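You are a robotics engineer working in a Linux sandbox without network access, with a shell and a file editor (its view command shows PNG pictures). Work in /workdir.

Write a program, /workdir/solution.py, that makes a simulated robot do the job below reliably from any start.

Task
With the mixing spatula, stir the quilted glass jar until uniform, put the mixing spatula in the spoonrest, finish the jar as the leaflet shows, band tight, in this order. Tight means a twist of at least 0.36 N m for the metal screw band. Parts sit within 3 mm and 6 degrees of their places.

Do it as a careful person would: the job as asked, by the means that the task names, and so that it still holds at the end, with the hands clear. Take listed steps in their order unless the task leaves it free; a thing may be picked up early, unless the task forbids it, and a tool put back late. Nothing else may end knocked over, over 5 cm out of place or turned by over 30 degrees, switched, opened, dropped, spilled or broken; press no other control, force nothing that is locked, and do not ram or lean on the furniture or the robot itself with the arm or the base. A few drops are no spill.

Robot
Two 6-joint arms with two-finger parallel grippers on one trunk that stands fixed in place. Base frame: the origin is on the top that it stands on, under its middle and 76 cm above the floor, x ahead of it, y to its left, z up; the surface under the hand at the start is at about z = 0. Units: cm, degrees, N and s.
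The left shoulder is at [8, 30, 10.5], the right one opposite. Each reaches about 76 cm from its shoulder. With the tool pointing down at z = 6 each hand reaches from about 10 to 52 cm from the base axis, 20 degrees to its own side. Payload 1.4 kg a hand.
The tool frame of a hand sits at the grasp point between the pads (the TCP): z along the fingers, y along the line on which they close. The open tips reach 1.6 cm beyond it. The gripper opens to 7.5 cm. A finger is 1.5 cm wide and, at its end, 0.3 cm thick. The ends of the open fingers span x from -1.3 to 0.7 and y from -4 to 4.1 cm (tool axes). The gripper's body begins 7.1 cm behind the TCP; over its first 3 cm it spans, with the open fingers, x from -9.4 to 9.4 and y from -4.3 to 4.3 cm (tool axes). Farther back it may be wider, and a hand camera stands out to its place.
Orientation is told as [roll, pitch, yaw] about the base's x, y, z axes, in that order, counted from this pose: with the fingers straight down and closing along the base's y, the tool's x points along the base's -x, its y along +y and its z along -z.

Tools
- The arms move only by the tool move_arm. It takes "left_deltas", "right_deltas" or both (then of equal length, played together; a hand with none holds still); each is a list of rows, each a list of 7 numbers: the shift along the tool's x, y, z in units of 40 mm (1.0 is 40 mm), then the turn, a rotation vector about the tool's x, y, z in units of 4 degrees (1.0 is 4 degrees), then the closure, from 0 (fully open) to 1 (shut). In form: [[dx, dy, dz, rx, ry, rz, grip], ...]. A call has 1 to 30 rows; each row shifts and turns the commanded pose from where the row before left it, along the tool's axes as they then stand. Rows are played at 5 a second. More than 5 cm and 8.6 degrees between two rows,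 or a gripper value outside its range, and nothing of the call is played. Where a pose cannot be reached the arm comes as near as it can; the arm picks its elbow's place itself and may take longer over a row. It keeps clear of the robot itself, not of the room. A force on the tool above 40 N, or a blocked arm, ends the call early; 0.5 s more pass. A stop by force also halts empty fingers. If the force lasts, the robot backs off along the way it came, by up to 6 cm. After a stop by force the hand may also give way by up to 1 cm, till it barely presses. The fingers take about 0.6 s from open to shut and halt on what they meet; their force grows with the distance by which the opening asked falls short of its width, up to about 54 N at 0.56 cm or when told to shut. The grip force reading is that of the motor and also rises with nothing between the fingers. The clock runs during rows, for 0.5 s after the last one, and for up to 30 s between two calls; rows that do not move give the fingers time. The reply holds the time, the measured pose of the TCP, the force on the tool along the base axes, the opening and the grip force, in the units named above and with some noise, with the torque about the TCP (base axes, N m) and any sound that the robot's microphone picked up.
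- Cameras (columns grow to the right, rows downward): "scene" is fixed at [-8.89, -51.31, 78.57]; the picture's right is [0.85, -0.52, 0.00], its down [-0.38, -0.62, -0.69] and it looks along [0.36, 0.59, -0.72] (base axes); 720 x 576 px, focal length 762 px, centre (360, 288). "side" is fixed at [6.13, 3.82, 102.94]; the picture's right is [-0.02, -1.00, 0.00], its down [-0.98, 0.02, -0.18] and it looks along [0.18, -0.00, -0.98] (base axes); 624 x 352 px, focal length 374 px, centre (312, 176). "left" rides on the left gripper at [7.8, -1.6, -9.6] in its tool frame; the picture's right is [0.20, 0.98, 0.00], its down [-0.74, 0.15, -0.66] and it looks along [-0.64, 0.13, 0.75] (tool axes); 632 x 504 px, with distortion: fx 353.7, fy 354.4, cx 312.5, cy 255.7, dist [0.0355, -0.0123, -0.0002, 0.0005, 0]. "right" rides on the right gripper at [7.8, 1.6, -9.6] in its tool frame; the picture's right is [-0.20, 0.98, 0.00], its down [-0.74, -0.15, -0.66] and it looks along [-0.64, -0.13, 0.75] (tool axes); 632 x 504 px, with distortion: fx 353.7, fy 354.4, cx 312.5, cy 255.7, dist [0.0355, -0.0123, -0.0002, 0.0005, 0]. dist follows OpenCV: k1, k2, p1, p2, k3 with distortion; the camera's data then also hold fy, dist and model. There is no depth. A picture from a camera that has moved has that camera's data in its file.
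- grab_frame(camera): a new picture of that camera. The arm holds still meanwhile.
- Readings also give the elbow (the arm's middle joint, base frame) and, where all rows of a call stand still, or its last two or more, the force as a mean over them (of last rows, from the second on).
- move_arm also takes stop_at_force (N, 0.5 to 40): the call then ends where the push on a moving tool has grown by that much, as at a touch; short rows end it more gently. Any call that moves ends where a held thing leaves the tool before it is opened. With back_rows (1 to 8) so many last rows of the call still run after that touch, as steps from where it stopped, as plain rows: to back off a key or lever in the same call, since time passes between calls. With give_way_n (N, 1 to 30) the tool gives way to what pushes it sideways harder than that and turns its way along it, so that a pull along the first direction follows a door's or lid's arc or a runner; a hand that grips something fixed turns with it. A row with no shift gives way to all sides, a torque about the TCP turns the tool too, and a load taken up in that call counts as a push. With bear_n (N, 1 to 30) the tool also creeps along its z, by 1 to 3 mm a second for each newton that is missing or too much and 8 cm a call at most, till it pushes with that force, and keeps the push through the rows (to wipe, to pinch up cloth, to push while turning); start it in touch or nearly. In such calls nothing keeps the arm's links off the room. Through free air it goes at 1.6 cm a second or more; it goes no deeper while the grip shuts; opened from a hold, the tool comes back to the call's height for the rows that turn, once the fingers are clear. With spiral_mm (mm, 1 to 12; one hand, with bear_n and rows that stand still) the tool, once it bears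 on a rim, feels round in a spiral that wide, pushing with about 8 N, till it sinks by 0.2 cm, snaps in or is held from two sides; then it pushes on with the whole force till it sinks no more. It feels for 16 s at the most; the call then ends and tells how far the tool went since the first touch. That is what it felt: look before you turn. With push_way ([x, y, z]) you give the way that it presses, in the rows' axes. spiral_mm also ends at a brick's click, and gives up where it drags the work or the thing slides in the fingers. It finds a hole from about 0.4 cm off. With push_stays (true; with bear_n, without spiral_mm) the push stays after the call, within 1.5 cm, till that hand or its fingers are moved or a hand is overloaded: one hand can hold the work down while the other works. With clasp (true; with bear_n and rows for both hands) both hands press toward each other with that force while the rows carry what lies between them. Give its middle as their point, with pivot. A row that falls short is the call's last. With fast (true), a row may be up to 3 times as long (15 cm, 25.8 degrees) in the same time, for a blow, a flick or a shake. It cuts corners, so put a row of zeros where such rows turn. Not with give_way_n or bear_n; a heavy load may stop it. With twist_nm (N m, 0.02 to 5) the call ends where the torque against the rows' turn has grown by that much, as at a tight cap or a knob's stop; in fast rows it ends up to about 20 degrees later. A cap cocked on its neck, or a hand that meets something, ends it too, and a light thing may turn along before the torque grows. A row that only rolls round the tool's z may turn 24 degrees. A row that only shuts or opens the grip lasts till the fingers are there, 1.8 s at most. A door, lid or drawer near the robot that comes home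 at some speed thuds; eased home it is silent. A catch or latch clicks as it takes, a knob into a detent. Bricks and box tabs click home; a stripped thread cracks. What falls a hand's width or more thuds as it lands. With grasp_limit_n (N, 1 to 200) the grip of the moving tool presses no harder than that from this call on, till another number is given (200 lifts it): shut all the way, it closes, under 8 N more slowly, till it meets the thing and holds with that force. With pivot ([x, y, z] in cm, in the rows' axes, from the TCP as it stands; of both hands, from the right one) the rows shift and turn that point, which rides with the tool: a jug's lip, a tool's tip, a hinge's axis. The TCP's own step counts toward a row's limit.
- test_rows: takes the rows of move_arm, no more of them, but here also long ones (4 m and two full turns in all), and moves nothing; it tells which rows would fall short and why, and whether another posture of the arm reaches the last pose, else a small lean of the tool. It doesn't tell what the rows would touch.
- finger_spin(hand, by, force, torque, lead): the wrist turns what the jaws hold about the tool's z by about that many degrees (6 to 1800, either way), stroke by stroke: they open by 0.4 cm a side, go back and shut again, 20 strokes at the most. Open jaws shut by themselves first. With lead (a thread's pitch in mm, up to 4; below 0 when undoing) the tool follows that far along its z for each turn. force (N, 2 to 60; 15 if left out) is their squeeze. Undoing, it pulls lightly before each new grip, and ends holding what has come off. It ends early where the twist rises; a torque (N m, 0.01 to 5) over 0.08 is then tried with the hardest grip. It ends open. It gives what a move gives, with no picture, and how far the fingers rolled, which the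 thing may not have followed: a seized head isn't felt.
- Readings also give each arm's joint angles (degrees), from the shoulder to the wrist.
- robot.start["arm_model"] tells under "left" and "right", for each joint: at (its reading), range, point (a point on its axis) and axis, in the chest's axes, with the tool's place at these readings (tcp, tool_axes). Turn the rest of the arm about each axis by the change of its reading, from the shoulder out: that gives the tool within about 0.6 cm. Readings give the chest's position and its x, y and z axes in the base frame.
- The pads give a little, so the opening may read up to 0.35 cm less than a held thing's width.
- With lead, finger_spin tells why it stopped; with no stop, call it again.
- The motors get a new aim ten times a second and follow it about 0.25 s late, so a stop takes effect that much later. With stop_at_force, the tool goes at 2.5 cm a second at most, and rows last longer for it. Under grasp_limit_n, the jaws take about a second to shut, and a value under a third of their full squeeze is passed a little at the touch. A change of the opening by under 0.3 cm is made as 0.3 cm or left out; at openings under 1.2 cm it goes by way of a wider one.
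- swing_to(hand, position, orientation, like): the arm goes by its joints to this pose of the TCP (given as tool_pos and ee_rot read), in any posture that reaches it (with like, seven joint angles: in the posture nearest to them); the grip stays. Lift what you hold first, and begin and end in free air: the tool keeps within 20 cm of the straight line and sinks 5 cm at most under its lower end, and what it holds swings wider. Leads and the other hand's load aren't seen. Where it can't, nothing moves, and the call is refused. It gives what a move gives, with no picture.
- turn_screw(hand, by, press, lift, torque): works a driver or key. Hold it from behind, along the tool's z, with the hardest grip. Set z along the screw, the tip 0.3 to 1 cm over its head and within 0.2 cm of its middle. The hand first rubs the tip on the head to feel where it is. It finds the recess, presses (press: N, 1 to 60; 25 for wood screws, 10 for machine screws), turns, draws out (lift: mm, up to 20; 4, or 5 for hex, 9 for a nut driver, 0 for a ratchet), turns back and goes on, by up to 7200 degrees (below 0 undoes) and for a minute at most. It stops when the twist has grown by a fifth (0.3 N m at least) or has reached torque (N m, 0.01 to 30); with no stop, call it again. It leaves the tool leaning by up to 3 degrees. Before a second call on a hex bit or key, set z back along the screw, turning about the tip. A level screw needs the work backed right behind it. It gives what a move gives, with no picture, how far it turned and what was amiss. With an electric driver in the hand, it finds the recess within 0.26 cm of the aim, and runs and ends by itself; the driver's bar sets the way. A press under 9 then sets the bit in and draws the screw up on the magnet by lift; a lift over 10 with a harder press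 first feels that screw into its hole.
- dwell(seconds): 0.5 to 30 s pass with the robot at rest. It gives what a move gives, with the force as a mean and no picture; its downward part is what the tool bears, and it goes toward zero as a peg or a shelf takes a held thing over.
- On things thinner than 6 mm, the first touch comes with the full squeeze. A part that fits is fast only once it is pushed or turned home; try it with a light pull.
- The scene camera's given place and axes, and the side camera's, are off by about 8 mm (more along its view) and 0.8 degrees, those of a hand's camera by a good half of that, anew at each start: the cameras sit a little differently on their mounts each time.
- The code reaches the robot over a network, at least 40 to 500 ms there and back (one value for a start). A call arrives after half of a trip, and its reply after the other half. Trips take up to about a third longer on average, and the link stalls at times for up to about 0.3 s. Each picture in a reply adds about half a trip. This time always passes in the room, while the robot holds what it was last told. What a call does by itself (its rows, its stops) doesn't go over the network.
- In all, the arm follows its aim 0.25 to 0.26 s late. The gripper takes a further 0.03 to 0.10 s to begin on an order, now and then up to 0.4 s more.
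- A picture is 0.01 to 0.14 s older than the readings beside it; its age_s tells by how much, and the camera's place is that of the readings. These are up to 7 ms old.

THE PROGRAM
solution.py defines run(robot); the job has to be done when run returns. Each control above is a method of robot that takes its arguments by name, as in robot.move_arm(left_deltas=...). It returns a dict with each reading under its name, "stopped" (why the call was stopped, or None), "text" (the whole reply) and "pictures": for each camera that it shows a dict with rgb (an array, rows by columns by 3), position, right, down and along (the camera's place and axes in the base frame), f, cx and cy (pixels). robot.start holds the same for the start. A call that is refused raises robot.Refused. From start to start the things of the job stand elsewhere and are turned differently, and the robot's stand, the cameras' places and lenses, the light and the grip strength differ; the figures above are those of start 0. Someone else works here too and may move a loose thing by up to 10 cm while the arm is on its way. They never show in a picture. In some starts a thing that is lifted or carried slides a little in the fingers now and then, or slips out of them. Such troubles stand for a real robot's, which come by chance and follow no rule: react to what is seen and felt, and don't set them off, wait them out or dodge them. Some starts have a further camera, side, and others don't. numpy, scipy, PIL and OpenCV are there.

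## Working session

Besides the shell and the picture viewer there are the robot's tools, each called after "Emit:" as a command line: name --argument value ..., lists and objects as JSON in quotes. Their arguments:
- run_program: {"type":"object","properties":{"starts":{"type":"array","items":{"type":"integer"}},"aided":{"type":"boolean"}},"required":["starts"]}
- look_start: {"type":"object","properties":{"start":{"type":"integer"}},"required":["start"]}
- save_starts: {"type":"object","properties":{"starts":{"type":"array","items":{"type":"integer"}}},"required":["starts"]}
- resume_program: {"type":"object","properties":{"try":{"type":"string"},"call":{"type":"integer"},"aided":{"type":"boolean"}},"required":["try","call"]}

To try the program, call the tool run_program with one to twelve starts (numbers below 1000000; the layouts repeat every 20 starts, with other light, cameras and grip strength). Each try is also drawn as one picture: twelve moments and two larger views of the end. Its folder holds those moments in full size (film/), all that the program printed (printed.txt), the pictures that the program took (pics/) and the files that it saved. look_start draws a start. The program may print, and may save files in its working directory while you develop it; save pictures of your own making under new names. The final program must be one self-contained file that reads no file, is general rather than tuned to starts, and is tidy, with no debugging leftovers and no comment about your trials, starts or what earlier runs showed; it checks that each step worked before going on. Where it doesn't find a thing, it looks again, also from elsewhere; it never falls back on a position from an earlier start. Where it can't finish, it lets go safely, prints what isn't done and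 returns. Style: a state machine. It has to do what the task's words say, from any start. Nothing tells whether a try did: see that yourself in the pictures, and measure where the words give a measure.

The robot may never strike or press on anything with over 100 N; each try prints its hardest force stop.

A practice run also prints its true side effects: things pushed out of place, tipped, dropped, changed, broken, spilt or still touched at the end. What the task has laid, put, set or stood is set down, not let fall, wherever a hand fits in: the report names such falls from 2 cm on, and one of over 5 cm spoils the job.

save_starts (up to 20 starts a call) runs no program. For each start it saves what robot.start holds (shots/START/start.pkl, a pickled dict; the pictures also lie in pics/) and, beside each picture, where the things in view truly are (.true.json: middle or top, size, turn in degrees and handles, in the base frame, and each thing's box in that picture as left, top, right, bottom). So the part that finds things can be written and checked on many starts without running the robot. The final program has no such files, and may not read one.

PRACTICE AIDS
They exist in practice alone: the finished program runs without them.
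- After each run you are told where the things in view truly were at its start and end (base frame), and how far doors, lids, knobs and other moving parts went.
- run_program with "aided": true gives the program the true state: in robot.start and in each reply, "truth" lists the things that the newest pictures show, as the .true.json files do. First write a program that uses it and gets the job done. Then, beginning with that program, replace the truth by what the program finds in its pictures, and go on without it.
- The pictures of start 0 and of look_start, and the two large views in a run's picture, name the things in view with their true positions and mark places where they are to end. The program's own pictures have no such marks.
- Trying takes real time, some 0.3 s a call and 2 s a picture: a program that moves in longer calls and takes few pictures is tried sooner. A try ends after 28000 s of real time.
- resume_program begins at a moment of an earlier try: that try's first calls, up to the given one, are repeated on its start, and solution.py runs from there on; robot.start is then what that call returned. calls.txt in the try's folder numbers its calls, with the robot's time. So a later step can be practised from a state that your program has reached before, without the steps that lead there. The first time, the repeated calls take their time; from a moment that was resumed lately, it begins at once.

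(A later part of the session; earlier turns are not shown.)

View /workdir/tmp/a.png

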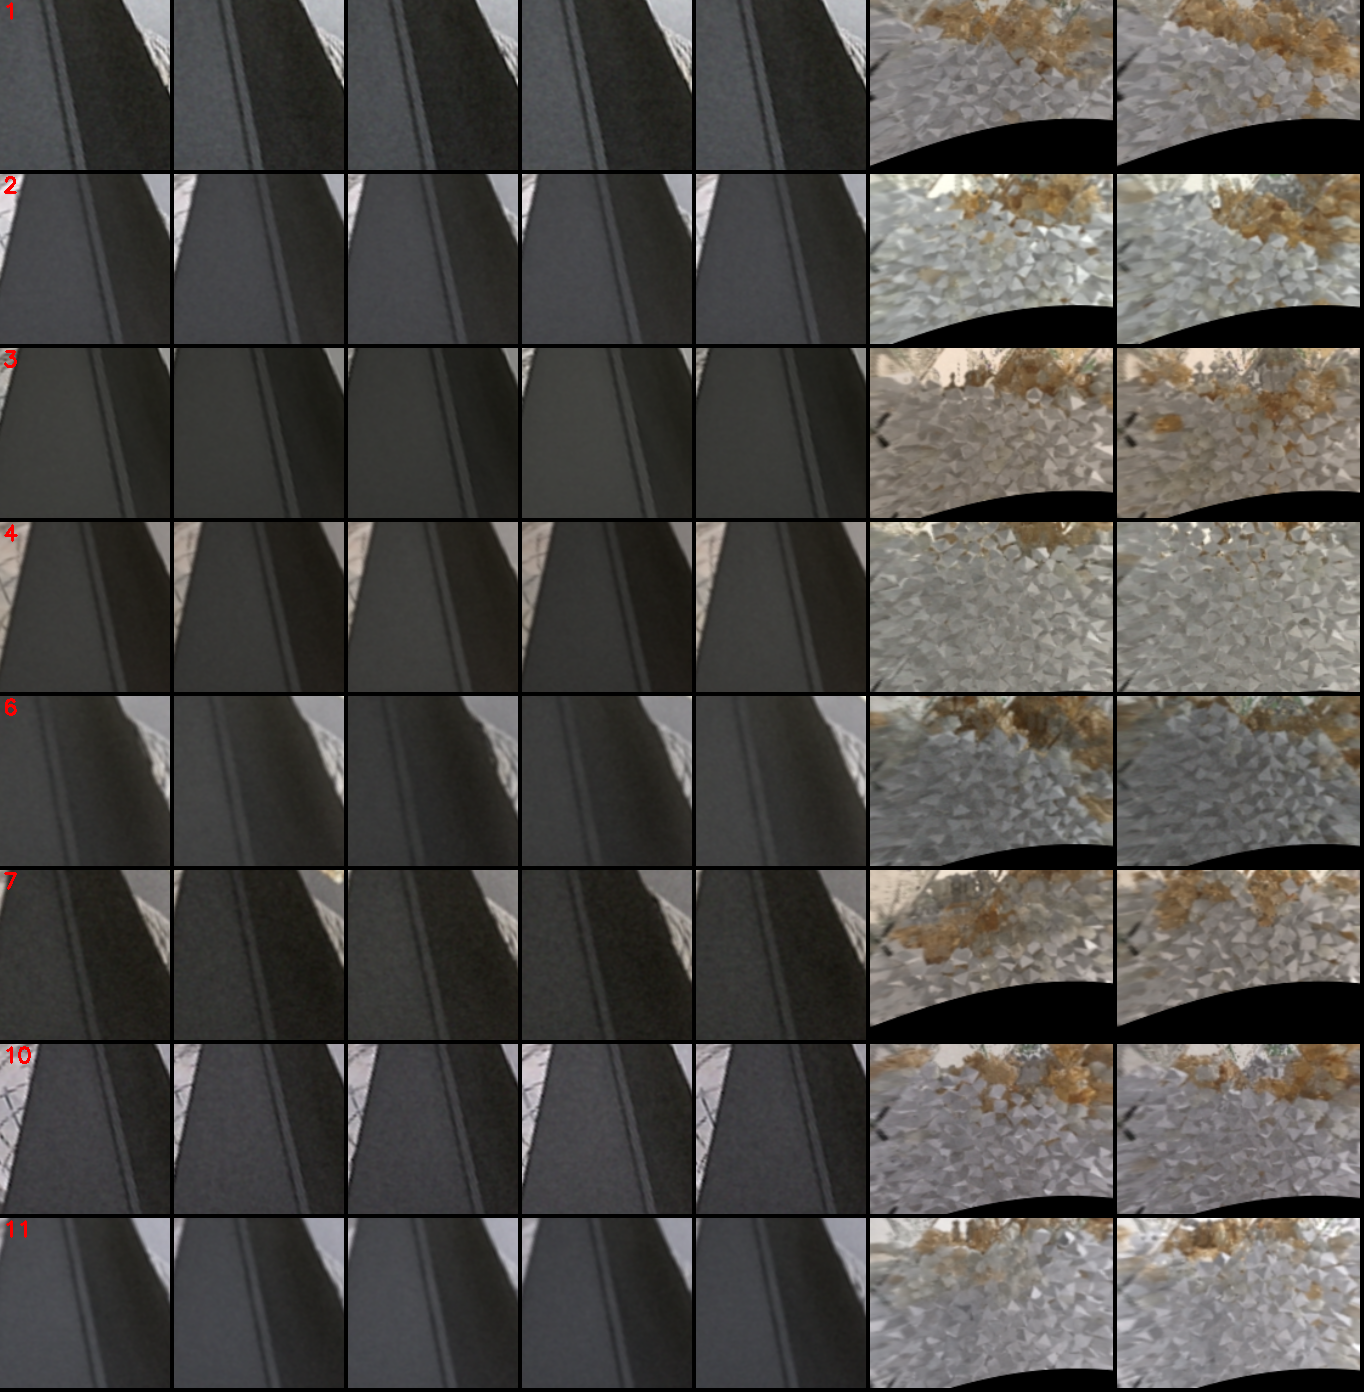

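```bash
cd /workdir && ls && wc -l src/*.py && cat src/a_geom.py src/b_arm.py
```

```text
__pycache__
design.py
dev.py
dry.py
dry2.py
ed.py
fit2.py
fitkin.py
hands.py
kin.py
lab.py
lab2.py
lablab.py
last.sh
meas.py
mix2.py
mixlab.py
mont.py
peel.py
pics
pl.sh
runs
sfm.py
shots
solution.py
src
start0
stirlab.py
t.py
t_calib.py
tfind.py
tips.py
tmp
truth.py
wrap.py
  105 src/a_geom.py
  415 src/b_arm.py
  107 src/c_calib.py
  258 src/d_vision.py
  172 src/e_things.py
  153 src/f_bench.py
   98 src/g_take.py
  147 src/h_stir.py
  119 src/i_close.py
  160 src/j_dress.py
   71 src/k_machine.py
 1805 total
"""Stir a sugar scrub, then close and dress its jar as the leaflet shows.

Units are cm, degrees, N and N m. A pose is a 4 x 4 matrix in the base frame.
"""
import itertools

import cv2
import numpy as np
from scipy import ndimage
from scipy.optimize import least_squares
from scipy.spatial.transform import Rotation

X, Y, Z = np.eye(3)
DOWN = np.diag([-1.0, 1.0, -1.0])


class StepFailed(Exception):
    """A step did not work; the state machine may try it again."""


def require(condition, complaint):
    if not condition:
        raise StepFailed(complaint)


# ---------------------------------------------------------------- geometry

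def unit(v):
    v = np.asarray(v, float)
    return v / np.maximum(np.linalg.norm(v, axis=-1, keepdims=True), 1e-12)


def turn(vector):
    """Rotation matrix of a rotation vector."""
    return cv2.Rodrigues(np.radians(np.asarray(vector, float)))[0]


def turn_vector(matrix):
    return Rotation.from_matrix(matrix[:3, :3]).as_rotvec(degrees=True)


def pose(position=(0, 0, 0), rotation=np.eye(3)):
    result = np.eye(4)
    result[:3, :3], result[:3, 3] = rotation, position
    return result


def inverse(frame):
    return pose(-frame[:3, :3].T @ frame[:3, 3], frame[:3, :3].T)


def apply(frame, points):
    return np.asarray(points, float) @ frame[:3, :3].T + frame[:3, 3]


def shifted(frame, shift):
    return pose(frame[:3, 3] + shift, frame[:3, :3])


def level(position, yaw=0.0):
    """Pose of a thing that stands upright."""
    return pose(position, turn(yaw * Z))


def hand_turn(yaw, lean=0.0):
    """Tool rotation: fingers down, leant forward by lean, then turned by yaw."""
    return turn(yaw * Z) @ turn(-lean * Y) @ DOWN


def heading(v):
    return np.degrees(np.arctan2(v[1], v[0]))


def direction(yaw):
    return turn(yaw * Z) @ X


def wrap(angle):
    return (angle + 180) % 360 - 180


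def tilt_of(frame):
    return np.degrees(np.arccos(np.clip(frame[2, 2], -1, 1)))


def yaw_of(frame):
    return heading(frame[:3, 0])


def apart(a, b):
    """Level distance between two poses."""
    return np.linalg.norm(a[:2, 3] - b[:2, 3])


def gap(a, b):
    """Distance and angle between two poses."""
    return (np.linalg.norm(a[:3, 3] - b[:3, 3]),
            np.linalg.norm(turn_vector(a[:3, :3].T @ b[:3, :3])))


def blend(a, b, share):
    twist = turn_vector(a[:3, :3].T @ b[:3, :3])
    return pose(a[:3, 3] + share * (b[:3, 3] - a[:3, 3]), a[:3, :3] @ turn(share * twist))


# ---------------------------------------------------------------- the robot

JOINTS = [0, 1, 3, 4, 5, 6]          # the readings also list a joint that cannot move
FULL_OPENING = 7.5
FRICTION = np.array([0.28, 0.62, 0.42, 0.42, 0.48, 0.45])   # how far a joint trails its aim
FLEX = np.array([0, 0.04, 0.04, 0.45, 0.6, 0.6])            # sag per N m of weight
PLAY = np.array([0.13, 0.025, 0.01, 0.01, 0.03, 0.035])     # slack behind each motor
STIFFNESS = np.array([80, 80, 80, 10, 10, 10])              # N m per radian
SWIVEL, SHOULDER, WRIST = np.array([[1, 0, 0, 0, 0, 0], [0, 1, 0, 0, 0, 0], [0, 0, 0, 1, 1, 1]])
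LINK_MASSES = np.array([0, 1.4, 1.0, 0.46, 0.35, 0.6])
HAND_CENTRE = (-3.4, 0, -10)
TIP = 1.55 * Z                       # the point between the fingers' ends
FINGERTIPS = np.array([[0.4, -4.0, 1.64], [0.4, 4.0, 1.64]])
FINGER = np.array([[0.7, 0, 1.6], [-0.6, 0, 1.5], [-4.5, 0, -4.1], [-9, 0, -6.5], [1.2, 0, -5.7],
                   [0.7, 0.35, 1.6], [0.9, 0.9, -1.0], [1.4, 2.8, -5.7], [1.4, 2.8, -7.2]])
PALM = np.array(list(itertools.product((-10.3, -6, -2, 1.5), (-4.3, 0, 4.3), (-7, -8.7))))
CAMERA_BODY = np.array(list(itertools.product((-1.4, 1.4), (-1.4, 1.4), (-2.6, 0.2))))
HEADROOM = 12.0                      # hands travel above this height
MAST_ROOM = 7.0                      # and this far from the robot's own mast
PARKED = np.array([0, -20, 105, 70, 90, 0.0])
SIDEWAYS = np.array([0, 0, 130, -20, 90, 90.0])             # one finger above the other


class Chain:
    """Kinematics of one arm."""

    def __init__(self, start, side):
        model = start["arm_model"][side]
        chest = pose(start["chest position"], np.array(start["chest axes"]).T)
        self.home = np.array(model["at"])[JOINTS]
        self.low, self.high = np.array(model["range"])[JOINTS].T
        self.points = apply(chest, np.array(model["point"])[JOINTS])
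        self.axes = unit(np.array(model["axis"])[JOINTS] @ chest[:3, :3].T)
        axes = Rotation.from_matrix(chest[:3, :3] @ np.array(model["tool_axes"]).T).as_matrix()
        self.tool = pose(apply(chest, model["tcp"]), axes)

    def frames(self, joints):
        """Tool pose, and a point on and the direction of each joint's axis."""
        rotation, shift = np.eye(3), np.zeros(3)
        points, axes = [], []
        for point, axis, angle in zip(self.points, self.axes, joints - self.home):
            points.append(rotation @ point + shift)
            axes.append(rotation @ axis)
            rotation = rotation @ turn(axis * angle)
            shift = points[-1] - rotation @ point
        return pose(shift, rotation) @ self.tool, np.array(points), np.array(axes)

    def forward(self, joints):
        return self.frames(joints)[0]

    def solve(self, goal, seed):
        """Joint angles near seed for a tool pose, whatever their limits, or None."""
        joints = np.array(seed, float)
        for _ in range(60):
            tool, points, axes = self.frames(joints)
            twist = cv2.Rodrigues(goal[:3, :3] @ tool[:3, :3].T)[0].ravel()
            error = np.r_[goal[:3, 3] - tool[:3, 3], 15 * twist]
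            if np.linalg.norm(error) < 1e-3:
                return joints
            jacobian = np.vstack([np.cross(axes, tool[:3, 3] - points).T, 15 * axes.T])
            step = np.degrees(np.linalg.solve(jacobian.T @ jacobian + 0.1 * np.eye(6),
                                              jacobian.T @ error))
            joints += step * min(1, 20 / np.abs(step).max())
        return None

    def margin(self, joints):
        """Distance to the nearest joint limit."""
        if joints is None:
            return -np.inf
        return np.minimum(joints - self.low, self.high - joints).min()

    def sag(self, joints):
        """How far the links' weight bends each joint beyond its reading."""
        tool, points, axes = self.frames(joints)
        centres = np.vstack([(points[:4] + points[1:5]) / 2, points[5], apply(tool, HAND_CENTRE)])
        weights = np.outer(LINK_MASSES, -0.0981 * Z)
        torques = [np.cross(centres[j:] - points[j], weights[j:]).sum(0) @ axes[j]
                   for j in range(6)]
        return FLEX * torques


class View:
    """A picture with the pose of its camera."""

    def __init__(self, picture, camera):
        self.rgb = np.ascontiguousarray(picture["rgb"], np.uint8)
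        self.grey = cv2.cvtColor(self.rgb, cv2.COLOR_RGB2GRAY)
        self.focal = np.array([picture["f"], picture.get("fy", picture["f"])], float)
        self.centre = np.array([picture["cx"], picture["cy"]], float)
        self.distortion = np.array(picture.get("dist", np.zeros(5)), float)
        self.camera = camera
        self.joints = self.tool = self.opening = None

    def project(self, points):
        local = apply(inverse(self.camera), points)
        xy = np.clip(local[..., :2] / np.maximum(local[..., 2:], 0.01), -30, 30)
        r2 = np.minimum((xy * xy).sum(-1, keepdims=True), 2)
        k1, k2 = self.distortion[:2]
        return xy * (1 + k1 * r2 + k2 * r2 * r2) * self.focal + self.centre

    def local_rays(self, pixels):
        """Unit directions of pixels in the camera's own axes."""
        raw = (np.asarray(pixels, float).reshape(-1, 1, 2) - self.centre) / self.focal
        xy = cv2.undistortPoints(raw, np.eye(3), self.distortion).reshape(-1, 2)
        return unit(np.c_[xy, np.ones(len(xy))])


def stated_camera(picture):
    axes = np.array([picture["right"], picture["down"], picture["along"]], float).T
    return pose(picture["position"], Rotation.from_matrix(axes).as_matrix())


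def tips_at(position, rotation):
    """The tool pose with the fingers' ends at a position."""
    return pose(position, rotation) @ pose(-TIP)


class Arm:
    """One arm, steered in true (calibrated) poses, with its joints' friction fed forward."""

    def __init__(self, rig, side):
        start = rig.robot.start
        self.rig, self.side = rig, side
        self.chain = Chain(start, side)
        self.base = self.chain.points[0]
        self.stated_mount = inverse(self.chain.tool) @ stated_camera(start["pictures"][side])
        self.mount, self.offsets, self.support = self.stated_mount, np.zeros(6), 0
        self.joints = self.goal = self.chain.home      # read and wanted joint angles
        self.lead = np.zeros(6)                        # the motors' aim is goal + lead
        self.slack = np.zeros(6)
        self.aim = None                                # the commanded pose, where known
        self.push, self.push_point = 0.0, TIP          # a downward push, and where it acts
        self.closure = 0.0
        self.held, self.hold = None, np.eye(4)         # what it grips, and its pose in the hand
        self.askew = False                             # whether that needs a new grip
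        self.note(start)

    def note(self, reply):
        """Take in the readings of a reply."""
        def reading(name):
            return np.array(reply[f"{self.side}_{name}"], float)

        rotation = Rotation.from_euler("xyz", reading("ee_rot"), degrees=True).as_matrix() @ DOWN
        coarse = reading("joint angles")[JOINTS]
        fine = self.chain.solve(pose(reading("tool_pos"), rotation), coarse)
        joints = coarse if fine is None else fine
        self.slack = np.clip(self.slack + joints - self.joints, -PLAY, PLAY)
        self.joints = joints
        self.force = reading("mean force" if f"{self.side}_mean force" in reply else "wrist_force")
        self.torque = reading("wrist_torque")
        self.opening = float(reading("grip_width"))

    def true_pose(self, joints):
        return self.chain.forward(joints + self.chain.sag(joints) + self.offsets)

    @property
    def pose(self):
        return self.true_pose(self.joints - self.slack)

    @property
    def target(self):
        return self.true_pose(self.goal)

    def joints_for(self, tool, seed=None):
        """Readings at which the hand truly has this pose, or None."""
        if seed is None:
            swivel = heading(tool[:3, 3] - self.base) * self.chain.axes[0, 2]
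            seed = np.array([swivel, 15, 90, 55, 90, 0])
        joints = self.chain.solve(tool, seed + self.offsets)
        if joints is None:
            return None
        joints[5] = wrap(joints[5])
        return joints - self.offsets - self.chain.sag(joints)

    def posture(self, tool, seed=None):
        """Readings for a pose; where the wrist cannot bend so far, the hand leans a little."""
        axis = np.cross(direction(self.bearing_of(tool)), Z)
        for lean in np.arange(0, 15, 0.5):
            joints = self.joints_for(tips_at(apply(tool, TIP), turn(lean * axis) @ tool[:3, :3]), seed)
            if joints is not None and joints[3] < self.chain.high[3] - 1:
                break
        require(self.chain.margin(joints) >= 0,
                f"the {self.side} hand cannot reach {tool[:3, 3].round(1)}")
        return joints

    def bearing_of(self, frame):
        return heading(frame[:3, 3] - self.base)

    def margin(self, *tools):
        """Least room to a joint limit over a run of poses."""
        least, joints = np.inf, None
        for tool in tools:
            joints = self.joints_for(tool, joints)
            least = min(least, self.chain.margin(joints))
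        return least

    def may_go(self, *tools):
        """Whether the robot lets the hand through these poses; it keeps it off its own body."""
        if self.aim is None:
            self.play([], still=1)
        aims = [self.aim] + [self.chain.forward(self.joints_for(tool)) for tool in tools]
        steps = [inverse(a) @ b for a, b in zip(aims, aims[1:])]
        rows = [np.r_[step[:3, 3] / 4, turn_vector(step) / 4, self.closure].tolist() for step in steps]
        reply = self.rig.robot.test_rows(**{f"{self.side}_deltas": rows})
        return "robot's body" not in reply["text"]

    def anchor(self):
        """Give the motors an aim that is known again: where the arm stands."""
        joints = np.clip(self.joints, self.chain.low + 1, self.chain.high - 1)
        tool = self.chain.forward(joints)
        angles = Rotation.from_matrix(tool[:3, :3] @ DOWN).as_euler("xyz", degrees=True)
        try:
            self.rig.call("swing_to", hand=self.side, position=tool[:3, 3].tolist(),
                          orientation=angles.tolist(), like=np.insert(joints, 2, 0).tolist())
            self.aim = tool
        except self.rig.robot.Refused:
            self.aim = None
        self.goal, self.lead, self.push = joints, np.zeros(6), 0.0

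    def play(self, path, still=0, **options):
        """Run through joint angles, one row each, then stand for some rows."""
        if self.aim is None:
            self.anchor()
        if self.aim is None:
            self.aim = self.chain.forward(self.goal)
        path = list(path) + [path[-1] if len(path) else self.goal] * still
        for first in range(0, len(path), 30):
            rows = []
            for goal in path[first:first + 30]:
                lead = self.lead + 5 * (goal - self.goal)
                reach = FRICTION + PLAY
                lead = np.clip(lead, np.minimum(self.lead, -reach), np.maximum(self.lead, reach))
                self.slack = np.clip(self.slack + goal - self.goal, -PLAY, PLAY)
                self.joints = self.joints + goal - self.goal
                rows.append(self.row(goal, lead))
            self.send(rows, **options)

    def row(self, goal, lead):
        """The row to a new aim. The robot rounds rows, so the rest is carried over."""
        torques = self.levers(goal, self.push_point) @ Z * -self.push / 100
        aim = np.clip(goal + lead + np.degrees(torques / STIFFNESS),
                      self.chain.low + 0.3, self.chain.high - 0.3)
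        self.goal, self.lead = goal, lead
        step = inverse(self.aim) @ self.chain.forward(aim)
        shift, twist = step[:3, 3].round(2), turn_vector(step).round(2)
        self.aim = self.aim @ pose(shift, turn(twist))
        return [*(shift / 4).tolist(), *(twist / 4).tolist(), self.closure]

    def send(self, rows, **options):
        try:
            reply = self.rig.call("move_arm", **{f"{self.side}_deltas": rows}, **options)
        except self.rig.robot.Refused as refusal:
            self.anchor()
            raise StepFailed(f"a move of the {self.side} arm was refused: {refusal}")
        stopped = reply["stopped"] or any("out of reach" in key for key in reply)
        if stopped:
            self.anchor()
        if self.held and self.opening < 0.4 * self.held.width:
            lost, self.held = self.held, None
            raise StepFailed(f"the {lost.name} slipped out of the hand")
        require(not stopped, f"the {self.side} arm stopped: {reply['stopped'] or 'out of reach'}")

    def swing(self, *postures, pace=1.0, still=0):
        """Go through postures on straight lines in joint space."""
        path, last = [], self.goal
        for posture in np.array(postures, float):
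            samples = [self.chain.forward(q) for q in np.linspace(last, posture, 9)]
            length, angle = 8 * np.max([gap(a, b) for a, b in zip(samples, samples[1:])], 0)
            count = int(max(length / 2.8, angle / 6, np.abs(posture - last).max() / 8) / pace) + 1
            path += list(np.linspace(last, posture, count + 1)[1:])
            last = posture
        self.play(path, still)

    def outline(self, opening):
        """Points on the surface of the hand, in the tool's frame."""
        finger = FINGER + Y * opening / 2
        finger = np.array([(a + b) / 2 for a, b in itertools.combinations_with_replacement(finger, 2)])
        return np.vstack([finger, finger * (1, -1, 1), PALM, apply(self.mount, CAMERA_BODY)])

    def raised(self, joints):
        """A posture nearby in which the hand and its load are clear of all that stands."""
        points = self.outline(FULL_OPENING * (1 - self.closure))
        if self.held:
            points = np.vstack([points, apply(self.hold, self.held.corners())])
        for _ in range(40):
            tool = self.true_pose(joints)
            x, y, z = apply(tool, points).T
            low, close = z.min() < HEADROOM, np.hypot(x, y).min() < MAST_ROOM
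            if not (low or close):
                break
            moved = self.joints_for(shifted(tool, 0.6 * (Z if low else X)), joints)
            joints = moved if self.chain.margin(moved) > 2 else joints - (SHOULDER if low else SWIVEL)
        return joints

    def travel(self, posture, still=1):
        """Go to a posture over all that stands on the table."""
        way = [self.raised(joints) for joints in np.linspace(self.goal, posture, 10)]
        self.swing(*way, posture, still=still)

    def follow(self, tools, still=0):
        """Run through tool poses, one row each."""
        path = [self.goal]
        for tool in tools:
            path.append(self.posture(tool, path[-1]))
        self.play(path[1:], still)

    def move(self, *tools, speed=10.0, still=0):
        """Go through tool poses on straight lines, at speed cm a second."""
        path, last = [], self.target
        for tool in tools:
            length, angle = gap(last, tool)
            count = int(max(5 * length / speed, angle / min(6, 2 + speed / 2))) + 1
            path += [blend(last, tool, (k + 1) / count) for k in range(count)]
            last = tool
        self.follow(path, still)

    def shift(self, by, speed=6.0, still=0):
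        self.move(shifted(self.target, by), speed=speed, still=still)

    def settle(self, tool, point=TIP, within=0.05, tries=8):
        """Bring a point of the tool exactly over its place at the given pose.

        Only the wrist moves. It backs off and comes again each time, since a
        sticking joint does not follow a small change of its aim.
        """
        wanted, overshoot = apply(tool, point), np.zeros(6)
        for count in range(tries):
            error = (wanted - apply(self.pose, point))[:2]
            if np.linalg.norm(error) < within * (1 + count / 12):
                break
            levers = np.radians(self.levers(self.joints, point))[3:, :2]
            change = np.linalg.solve(levers @ levers.T + 0.002 * np.eye(3), levers @ error)
            goal = self.joints + np.r_[0, 0, 0, np.clip(change, -2, 2)]
            back, forth = -WRIST * (FRICTION + 0.6), WRIST * (0.8 * FRICTION - overshoot)
            self.send([self.row(goal, lead) for lead in (back, back, forth)])
            overshoot += (self.joints - goal) / (count + 2)
        self.goal, self.lead = self.joints, self.goal + self.lead - self.joints

    def dip(self, depth, point=TIP):
        """Lower a point of the tool by the shoulder alone; the other joints stay stuck."""
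        angle = -depth / np.radians(self.levers(self.joints, point))[1, 2]
        goals = np.linspace(self.joints, self.joints + SHOULDER * angle, int(depth / 0.2) + 3)
        self.send([self.row(goal, SHOULDER * FRICTION) for goal in [*goals, goals[-1], goals[-1]]])
        self.goal = self.joints

    def land(self, tool, height, point=TIP, within=0.07):
        """Come down exactly on a pose from a height over it; tells how much too high it ends."""
        joints = self.posture(tool, self.goal)
        above = self.true_pose(joints + SHOULDER * height / np.radians(self.levers(joints, point))[1, 2])
        self.move(above, speed=4)
        self.settle(above, point, within)
        self.dip(max(0, apply(self.pose, point)[2] - apply(tool, point)[2]), point)
        return apply(self.pose, point)[2] - apply(tool, point)[2]

    def press(self, force, point=TIP):
        """Bear straight down on what a point of the tool touches."""
        self.push_point = point
        rows = []
        for self.push in np.linspace(self.push, force, int(abs(force - self.push) / 4) + 2):
            rows.append(self.row(self.goal, self.lead))
        self.send(rows + [self.row(self.goal, self.lead) for _ in range(3)])

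    def levers(self, joints, point):
        """How a point of the tool moves for a radian of each joint."""
        tool, points, axes = self.chain.frames(joints + self.offsets)
        return np.cross(axes, apply(tool, point) - points)

    def preset(self, width=FULL_OPENING):
        """Give the fingers an opening during the next move."""
        self.closure, self.held = float(np.clip(1 - width / FULL_OPENING, 0, 1)), None

    def open(self, width=FULL_OPENING):
        self.preset(width)
        self.play([], still=2)

    def shut(self, force):
        self.closure = 1.0
        self.play([], still=4, grasp_limit_n=force)

    def one_sided(self, widths, finger, **options):
        """Run through openings while the finger on that side (1 or -1) stays where it is."""
        start, rows = self.target @ pose(finger * Y * FULL_OPENING * (1 - self.closure) / 2), []
        for width in widths:
            self.preset(width)
            goal = self.posture(start @ pose(-finger * Y * width / 2), self.goal)
            rows.append(self.row(goal, np.clip(self.lead + 5 * (goal - self.goal), -FRICTION, FRICTION)))
        self.send(rows, **options)

    def look(self):
        picture = self.rig.robot.grab_frame(camera=self.side)["pictures"][self.side]
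        view = View(picture, self.pose @ self.mount)
        view.tool, view.opening = self.pose, self.opening
        view.joints = self.joints - self.slack + self.chain.sag(self.joints)
        return view


class Rig:
    """The robot with its two arms."""

    def __init__(self, robot):
        self.robot = robot
        self.left, self.right = Arm(self, "left"), Arm(self, "right")

    def call(self, name, **arguments):
        reply = getattr(self.robot, name)(**arguments)
        self.left.note(reply)
        self.right.note(reply)
        return reply

    def feel(self):
        """Take force readings at rest."""
        self.call("dwell", seconds=0.6)
```

```bash
cd /workdir && cat src/c_calib.py src/d_vision.py
```

```text
# ---------------------------------------------------------------- calibration

def fingertip_pixels(views, mount):
    """Where the open fingertips show; the rest blurs away in the mean of the views."""
    mean = np.mean([view.grey / np.percentile(view.grey, 75) for view in views], 0)
    local = apply(inverse(mount), FINGERTIPS)
    found = []
    for guess in local[:, :2] / local[:, 2:] * views[0].focal + views[0].centre:
        left, top = (guess - (75, 65)).astype(int)
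        patch = cv2.resize(mean[top:top + 170, left:left + 150], None, fx=4, fy=4,
                           interpolation=cv2.INTER_CUBIC)
        dark = patch < 0.55 * np.percentile(patch, 5) + 0.45 * np.percentile(patch, 70)
        dark = cv2.morphologyEx(dark.astype(np.uint8), cv2.MORPH_OPEN, np.ones((5, 5), np.uint8))
        _, labels, stats, _ = cv2.connectedComponentsWithStats(dark)
        rows, columns = np.nonzero(labels == 1 + stats[1:, cv2.CC_STAT_AREA].argmax())
        end = rows < rows.min() + 12
        found.append((np.array([columns[end].mean(), rows[end].mean()]) - 1.5) / 4 + (left, top))
    return np.array(found)


def matched_rays(views):
    """Features seen in two views: both views' numbers and both rays."""
    sift = cv2.SIFT_create(1800, contrastThreshold=0.015, enable_precise_upscale=True)
    features = []
    for view in views:
        keys, codes = sift.detectAndCompute(view.grey, None)
        if len(keys) < 10:
            features.append(None)
            continue
        features.append((view.local_rays([key.pt for key in keys]),
                         np.sqrt(codes / codes.sum(1, keepdims=True)),
                         np.array([key.size for key in keys])))
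    matches = []
    for a, b in itertools.combinations(range(len(views)), 2):
        if features[a] is None or features[b] is None:
            continue
        (rays_a, codes_a, sizes_a), (rays_b, codes_b, sizes_b) = features[a], features[b]
        likeness = codes_a @ codes_b.T
        i, j = np.arange(len(codes_a)), likeness.argmax(1)
        best, mutual = likeness[i, j], likeness.argmax(0)[j] == i
        likeness[i, j] = -1
        keep = mutual & (1 - best < 0.6 * (1 - likeness.max(1)))
        keep &= np.linalg.norm(rays_a - rays_b[j], axis=1) > 0.02
        blur = np.maximum(1, (sizes_a + sizes_b[j]) / 8)
        matches.append(np.c_[np.full(len(i), a), np.full(len(i), b), rays_a, rays_b[j], blur][keep])
    matches = np.vstack(matches)
    return (matches[:, 0].astype(int), matches[:, 1].astype(int),
            matches[:, 2:5], matches[:, 5:8], matches[:, 8])


def calibrate(arms, views_of):
    """Find each arm's joint offsets and camera mount from its own pictures.

    They are right when the rays to a feature meet from all views, and the
    fingertips show where the camera should see them.
    """
    views = [view for arm in arms for view in views_of[arm]]
    owners = [k for k, arm in enumerate(arms) for _ in views_of[arm]]
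    first, second, rays_a, rays_b, blur = matched_rays(views)
    tips = [views_of[arm][0].local_rays(fingertip_pixels(views_of[arm], arm.stated_mount))
            for arm in arms]
    focal = views[0].focal[0]
    spread = np.r_[np.tile([3, 1, 1, 3, 3, 3, 0.6, 0.6, 0.6, 0.6, 0.6, 0.6], len(arms)),
                   np.tile([0.03, 0.03, 0.03, 0.07, 0.07, 0.07], len(views))]

    def unpack(x):
        per_arm, per_view = x[:12 * len(arms)].reshape(-1, 12), x[12 * len(arms):].reshape(-1, 6)
        mounts = [arm.stated_mount @ pose(v[6:9], turn(v[9:])) for arm, v in zip(arms, per_arm)]
        return per_arm[:, :6], mounts, per_view

    def cameras(x):
        offsets, mounts, jitters = unpack(x)
        return np.array([arms[k].chain.forward(view.joints + offsets[k]) @ mounts[k]
                         @ pose(jitter[:3], turn(jitter[3:]))
                         for k, view, jitter in zip(owners, views, jitters)])

    def misses(x):
        frames = cameras(x)
        a = np.einsum("nij,nj->ni", frames[first, :3, :3], rays_a)
        b = np.einsum("nij,nj->ni", frames[second, :3, :3], rays_b)
        base = unit(frames[second, :3, 3] - frames[first, :3, 3])
        across_a, across_b = np.cross(base, a), np.cross(base, b)
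        scale = np.sqrt((across_a ** 2).sum(1) + (across_b ** 2).sum(1))
        tip_misses = [unit(apply(inverse(mount), FINGERTIPS)) - seen
                      for mount, seen in zip(unpack(x)[1], tips)]
        return focal * np.r_[(across_a * b).sum(1) / scale / blur, np.ravel(tip_misses)]

    x = np.zeros(len(spread))
    for tolerance in (30, 15, 8, 4, 2, 1, 0.7, 0.5):
        miss = misses(x)
        jacobian = np.array([(misses(x + 0.01 * step) - miss) / 0.01 for step in np.diag(spread)]).T
        step = np.zeros(len(x))
        for _ in range(6):
            weight = 1 / (1 + ((miss + jacobian @ step) / tolerance) ** 2) ** 2 / 0.3 ** 2
            weight[len(first):] = 1 / (0.5 ** 2 + (miss + jacobian @ step)[len(first):] ** 2 / 9)
            step = -np.linalg.solve(jacobian.T * weight @ jacobian + np.eye(len(x)),
                                    jacobian.T @ (weight * miss) + x / spread)
        x += step * spread
    agreeing = np.abs(misses(x)[:len(first)]) < 0.7
    offsets, mounts, _ = unpack(x)
    for k, arm in enumerate(arms):
        own = (np.array(owners)[first] == k) & (np.array(owners)[second] == k)
        arm.offsets, arm.mount, arm.support = offsets[k], mounts[k], (agreeing & own).sum()
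    for k, view, camera in zip(owners, views, cameras(x)):
        view.camera, view.tool = camera, camera @ inverse(mounts[k])


# ---------------------------------------------------------------- measuring by edges

def clear_mask(view):
    """The part of a hand camera's picture that its own hand leaves free."""
    mask = np.zeros(view.grey.shape, np.uint8)
    mask[2:420, 2:-2] = 1
    for side in (-1, 1):
        corners = (FINGER + Y * view.opening / 2) * (1, side, 1)
        hull = cv2.convexHull(view.project(apply(view.tool, corners)).round().astype(np.int32))
        cv2.fillPoly(mask, [hull], 0)
        cv2.polylines(mask, [hull], True, 0, 7)
    return mask


def sample(image, pixels, method=cv2.INTER_LINEAR):
    return cv2.remap(image, pixels.astype(np.float32), None, method)


class Circle:
    """A level circular edge; arc limits it to a range of angles from the viewer's side."""

    def __init__(self, radius, z, y=0.0, arc=(0, 180)):
        self.radius, self.centre, self.arc = radius, np.array([0, y, z]), arc

    def seen_from(self, eye):
        angles = np.linspace(-180, 180, int(14 + 18 * self.radius), endpoint=False)
        angles = angles[(np.abs(angles) >= self.arc[0]) & (np.abs(angles) <= self.arc[1])]
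        angles = np.radians(angles + heading(eye - self.centre))
        outward = np.c_[np.cos(angles), np.sin(angles), 0 * angles]
        return self.centre + self.radius * outward, np.cross(Z, outward)


class Flanks:
    """The two sides of an upright cylinder or cone, from one (radius, z) to another."""

    def __init__(self, low, high, y=0.0):
        self.low, self.high, self.foot = np.array(low), np.array(high), Y * y

    def seen_from(self, eye):
        eye = eye - self.foot
        slope = (self.high - self.low)[0] / (self.high - self.low)[1]
        radii, heights = np.linspace(self.low, self.high, int(3 + 4 * (self.high - self.low)[1])).T
        cosine = (radii + slope * (eye[2] - heights)) / np.hypot(*eye[:2])
        angles = np.arccos(np.clip(cosine, -1, 1))
        angles = np.r_[angles, -angles] + np.radians(heading(eye))
        outward = np.c_[np.cos(angles), np.sin(angles), 0 * angles]
        points = self.foot + outward * np.tile(radii, 2)[:, None] + np.outer(np.tile(heights, 2), Z)
        return points, unit(Z + slope * outward)


class Outline:
    """A chain of straight edges."""

    def __init__(self, corners):
        points, tangents = [], []
        for a, b in zip(np.array(corners, float), np.array(corners[1:], float)):
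            count = int(3 * np.linalg.norm(b - a)) + 2
            points += list(np.linspace(a, b, 2 * count + 1)[1::2])
            tangents += [unit(b - a)] * count
        self.points, self.tangents = np.array(points), np.array(tangents)

    def seen_from(self, eye):
        return self.points, self.tangents


def edge_strips(edges, frame, view, offsets):
    """Edge strength across each visible edge point, and how a change of pose moves the point."""
    eye = apply(inverse(frame), view.camera[:3, 3])
    points, tangents = (np.vstack(part) for part in zip(*(edge.seen_from(eye) for edge in edges)))
    pixels = view.project(apply(frame, points))
    along = unit(view.project(apply(frame, points + 0.01 * tangents)) - pixels)
    across = along[:, ::-1] * (1, -1)
    motions = [np.broadcast_to(axis, points.shape) for axis in (X, Y, Z)]
    motions += [np.radians(np.cross(axis, points)) for axis in (X, Y, Z)]
    slopes = np.array([((view.project(apply(frame, points + 0.01 * motion)) - pixels) * across).sum(1)
                       for motion in motions]).T / 0.01
    grid = pixels[:, None] + across[:, None] * offsets[:, None]
    image = cv2.GaussianBlur(np.log(view.rgb + np.float32(25)), (0, 0), 0.7)
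    colours = np.mean([sample(image, grid + k * along[:, None]) for k in (-1.5, 0, 1.5)], 0)
    change = ndimage.gaussian_filter1d(colours, 1, axis=1, order=1) / (offsets[1] - offsets[0])
    lightness = change.mean(2, keepdims=True)
    strength = np.sqrt(lightness[..., 0] ** 2 + 4 * ((change - lightness) ** 2).sum(2))
    clear = sample(clear_mask(view), grid, cv2.INTER_NEAREST)
    visible = clear[:, len(offsets) // 2] > 0
    return (strength * clear)[visible], slopes[visible]


def fit_edges(edges, guess, views, spread, seed=0):
    """The pose near guess at which a thing's edges lie on those in the pictures.

    spread is the doubt about its shifts and turns in its own axes. Also gives
    the share of its visible edge that was found.
    """
    spread, offsets = np.array(spread, float), np.arange(-40, 40.1, 0.5)
    random = np.random.default_rng(seed)
    frame, moved, share = guess, np.zeros(6), 0.0
    for width in (1.0, 0.2, 0.0):
        strips = [edge_strips(edges, frame, view, offsets) for view in views]
        strength, slopes = (np.vstack(part) for part in zip(*strips))
        if len(slopes) < 12:
            return guess, 0.0
        slopes = slopes * spread
        before, here, after = strength[:, :-2], strength[:, 1:-1], strength[:, 2:]
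        peaks = (here > before) * (here >= after) * here ** 2 / (here ** 2 + 0.025 ** 2)
        places = offsets[1:-1] + 0.25 * (after - before) / np.maximum(2 * here - before - after, 1e-9)
        places = np.where(peaks > 0, places, 1e3)
        step = best_alignment(peaks, slopes, moved, width, random) if width else np.zeros(6)
        rows = np.arange(len(slopes))
        for tolerance in (2, 1.5, 1, 1, 0.8, 0.8):
            votes = peaks * np.exp(-0.5 * ((places - (slopes @ step)[:, None]) / tolerance) ** 2)
            nearest, weight = places[rows, votes.argmax(1)], votes.max(1)
            step = np.linalg.solve(slopes.T * weight @ slopes + 2 * np.eye(6),
                                   slopes.T @ (weight * nearest) - 2 * moved)
        frame = frame @ pose((step * spread)[:3], turn((step * spread)[3:]))
        moved, share = moved + step, weight.mean()
    return frame, share


def best_alignment(peaks, slopes, moved, width, random):
    """Random search, from coarse to fine, for the step that puts most points on edges."""
    rows = np.unique(np.linspace(0, len(slopes) - 1, 260).astype(int))
    steps = width * random.normal(size=(4000, 6))
    scale = 1 / np.maximum(np.sqrt((slopes ** 2).mean(0)), 1e-6)
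    for blur in (2.5, 1.8, 1.3, 1.0, 0.8):
        kernel = -0.5 * (np.arange(-12, 13) / 2 / blur) ** 2
        field = np.exp(ndimage.grey_dilation(np.log(peaks[rows] + 1e-6), structure=kernel[None]))
        columns = (2 * steps @ slopes[rows].T + field.shape[1] / 2).astype(int)
        scores = field[np.arange(len(rows)), columns.clip(0, field.shape[1] - 1)].mean(1)
        scores -= 0.003 * ((steps + moved) ** 2).sum(1)
        best = steps[np.argsort(-scores)[:60]]
        noise = random.normal(size=(1500, 6)) * np.minimum(0.7 * blur * scale, 0.4)
        steps = np.vstack([best, np.repeat(best, 25, 0) + noise])
    return best[0]


# ---------------------------------------------------------------- finding things

PLAN_SCALE = 5                                       # pixels to the cm
PLAN = np.stack(np.meshgrid(np.arange(-4, 58, 1 / PLAN_SCALE), np.arange(-38, 46, 1 / PLAN_SCALE),
                            [0.0], indexing="ij"), -1)[:, :, 0]


class Plan:
    """All views laid onto one level plane, where only what lies at that height is sharp."""

    def __init__(self, views, z):
        points = PLAN + z * Z
        total = np.zeros(PLAN.shape[:2] + (6,), np.float32)
        for view in views:
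            pixels = view.project(points)
            image = cv2.GaussianBlur(np.log(view.rgb + np.float32(25)), (0, 0), 1)
            mask = clear_mask(view)
            colour = sample(image - np.median(image[::4, ::4][mask[::4, ::4] > 0], 0), pixels)
            way = view.camera[:3, 3] - points
            weight = cv2.erode(sample(mask, pixels, cv2.INTER_NEAREST), np.ones((3, 3), np.uint8))
            weight = weight * np.clip(30 * way[..., 2] / (way ** 2).sum(2) - 0.15, 0, 1)
            gx, gy = (cv2.Sobel(colour, cv2.CV_32F, *order) / 8 for order in ((0, 1), (1, 0)))
            power = (gx * gx + gy * gy).mean(2) + 0.05 ** 2
            layers = np.dstack([colour, (gx * gx - gy * gy).mean(2) / power,
                                (2 * gx * gy).mean(2) / power, np.ones_like(power)])
            total += weight[..., None] * layers
        layers = total / (total[..., 5:] + 0.3)
        red, green, blue, self.straight, self.slanted, _ = layers.transpose(2, 0, 1)
        self.light, self.warm = (red + green + blue) / 3, red - blue
        self.green = green - np.maximum(red, blue)
        self.yellow = np.minimum(red, green) - blue
        self.purple = np.minimum(red, blue) - green + (blue - red) / 4

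    def ring(self, radius):
        """How well each point is the centre of a circular edge."""
        x, y = stamp_axes(radius + 1)
        weight = np.exp(-0.5 * ((np.hypot(x, y) - radius) / 0.12) ** 2)
        weight /= weight.sum() * (x * x + y * y + 1e-9)
        return np.maximum(0, stamped(self.straight, weight * (x * x - y * y))
                          + stamped(self.slanted, weight * 2 * x * y))


def stamp_axes(reach, yaw=0.0):
    steps = np.arange(-int(reach * PLAN_SCALE), int(reach * PLAN_SCALE) + 1) / PLAN_SCALE
    x, y = np.meshgrid(steps, steps, indexing="ij")
    c, s, _ = direction(yaw)
    return c * x + s * y, c * y - s * x


def stamped(layer, stamp):
    return cv2.filter2D(np.float32(layer), -1, np.float32(stamp), borderType=cv2.BORDER_CONSTANT)


def around(layer, inner, outer):
    """Mean of a layer between two distances from each point."""
    distance = np.hypot(*stamp_axes(outer))
    inside = (distance >= inner) & (distance <= outer)
    return stamped(layer, inside / inside.sum())


def patch(layer, yaw, xs, ys):
    """Mean of a layer over a turned rectangle that goes with each point."""
    x, y = stamp_axes(np.hypot(np.abs(xs).max(), np.abs(ys).max()), yaw)
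    inside = (x >= xs[0]) & (x <= xs[1]) & (y >= ys[0]) & (y <= ys[1])
    return stamped(layer, inside / inside.sum())


def degree(layer, full):
    return np.clip(layer / full, 0, 1)


class Survey:
    """Views of the table from many sides, in which things can be found."""

    def __init__(self, views):
        self.views, self.plans = views, {}

    def plan(self, z):
        z = round(2 * z) / 2
        if z not in self.plans:
            self.plans[z] = Plan(self.views, z)
        return self.plans[z]

    def views_of(self, point, count=8):
        """The nearest views that show a point."""
        def distance(view):
            clear = sample(clear_mask(view), view.project([[point]]), cv2.INTER_NEAREST).item()
            return np.linalg.norm(view.camera[:3, 3] - point) + 100 * (1 - clear)

        return sorted(self.views, key=distance)[:count]

    def find(self, thing):
        """The likeliest pose of a thing, or None."""
        guesses = []
        for z, yaw in itertools.product(thing.heights, thing.yaws):
            likeness = thing.looks(self.plan(z + thing.top), yaw) * (PLAN[..., 0] < 51)
            place = PLAN.reshape(-1, 3)[likeness.argmax()] + z * Z
            guesses.append((likeness.max(), level(place, yaw)))
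        found, best = None, 0.12
        for likeness, guess in sorted(guesses, key=lambda guess: -guess[0])[:3]:
            views = self.views_of(guess[:3, 3] + thing.top * Z)
            spread = (0.35, 0.35, 0.25, 0, 0, 4 * (len(thing.yaws) > 1))
            frame, share = fit_edges(thing.edges, guess, views, spread)
            if likeness * share > best:
                found, best = frame, likeness * share
        return found

    def covered(self):
        """Points of the table that no view shows bare."""
        seen, bare = np.zeros((2,) + PLAN.shape[:2], int)
        for view in self.views:
            pixels = view.project(PLAN)
            clear = sample(clear_mask(view), pixels, cv2.INTER_NEAREST) > 0
            colour = sample(cv2.GaussianBlur(np.log(view.rgb + np.float32(25)), (0, 0), 1), pixels)
            colour -= np.median(colour[clear & (PLAN[..., 0] < 40)], 0)
            light = colour.mean(2)
            even = ndimage.morphological_gradient(light, 5) < 0.1
            seen += clear
            bare += clear & even & (np.abs(light) < 0.35) & (colour.std(2) < 0.03)
        cover = ndimage.binary_opening((seen > 0) & (bare == 0), np.ones((7, 7)))
        return PLAN[::PLAN_SCALE, ::PLAN_SCALE][cover[::PLAN_SCALE, ::PLAN_SCALE]]
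```

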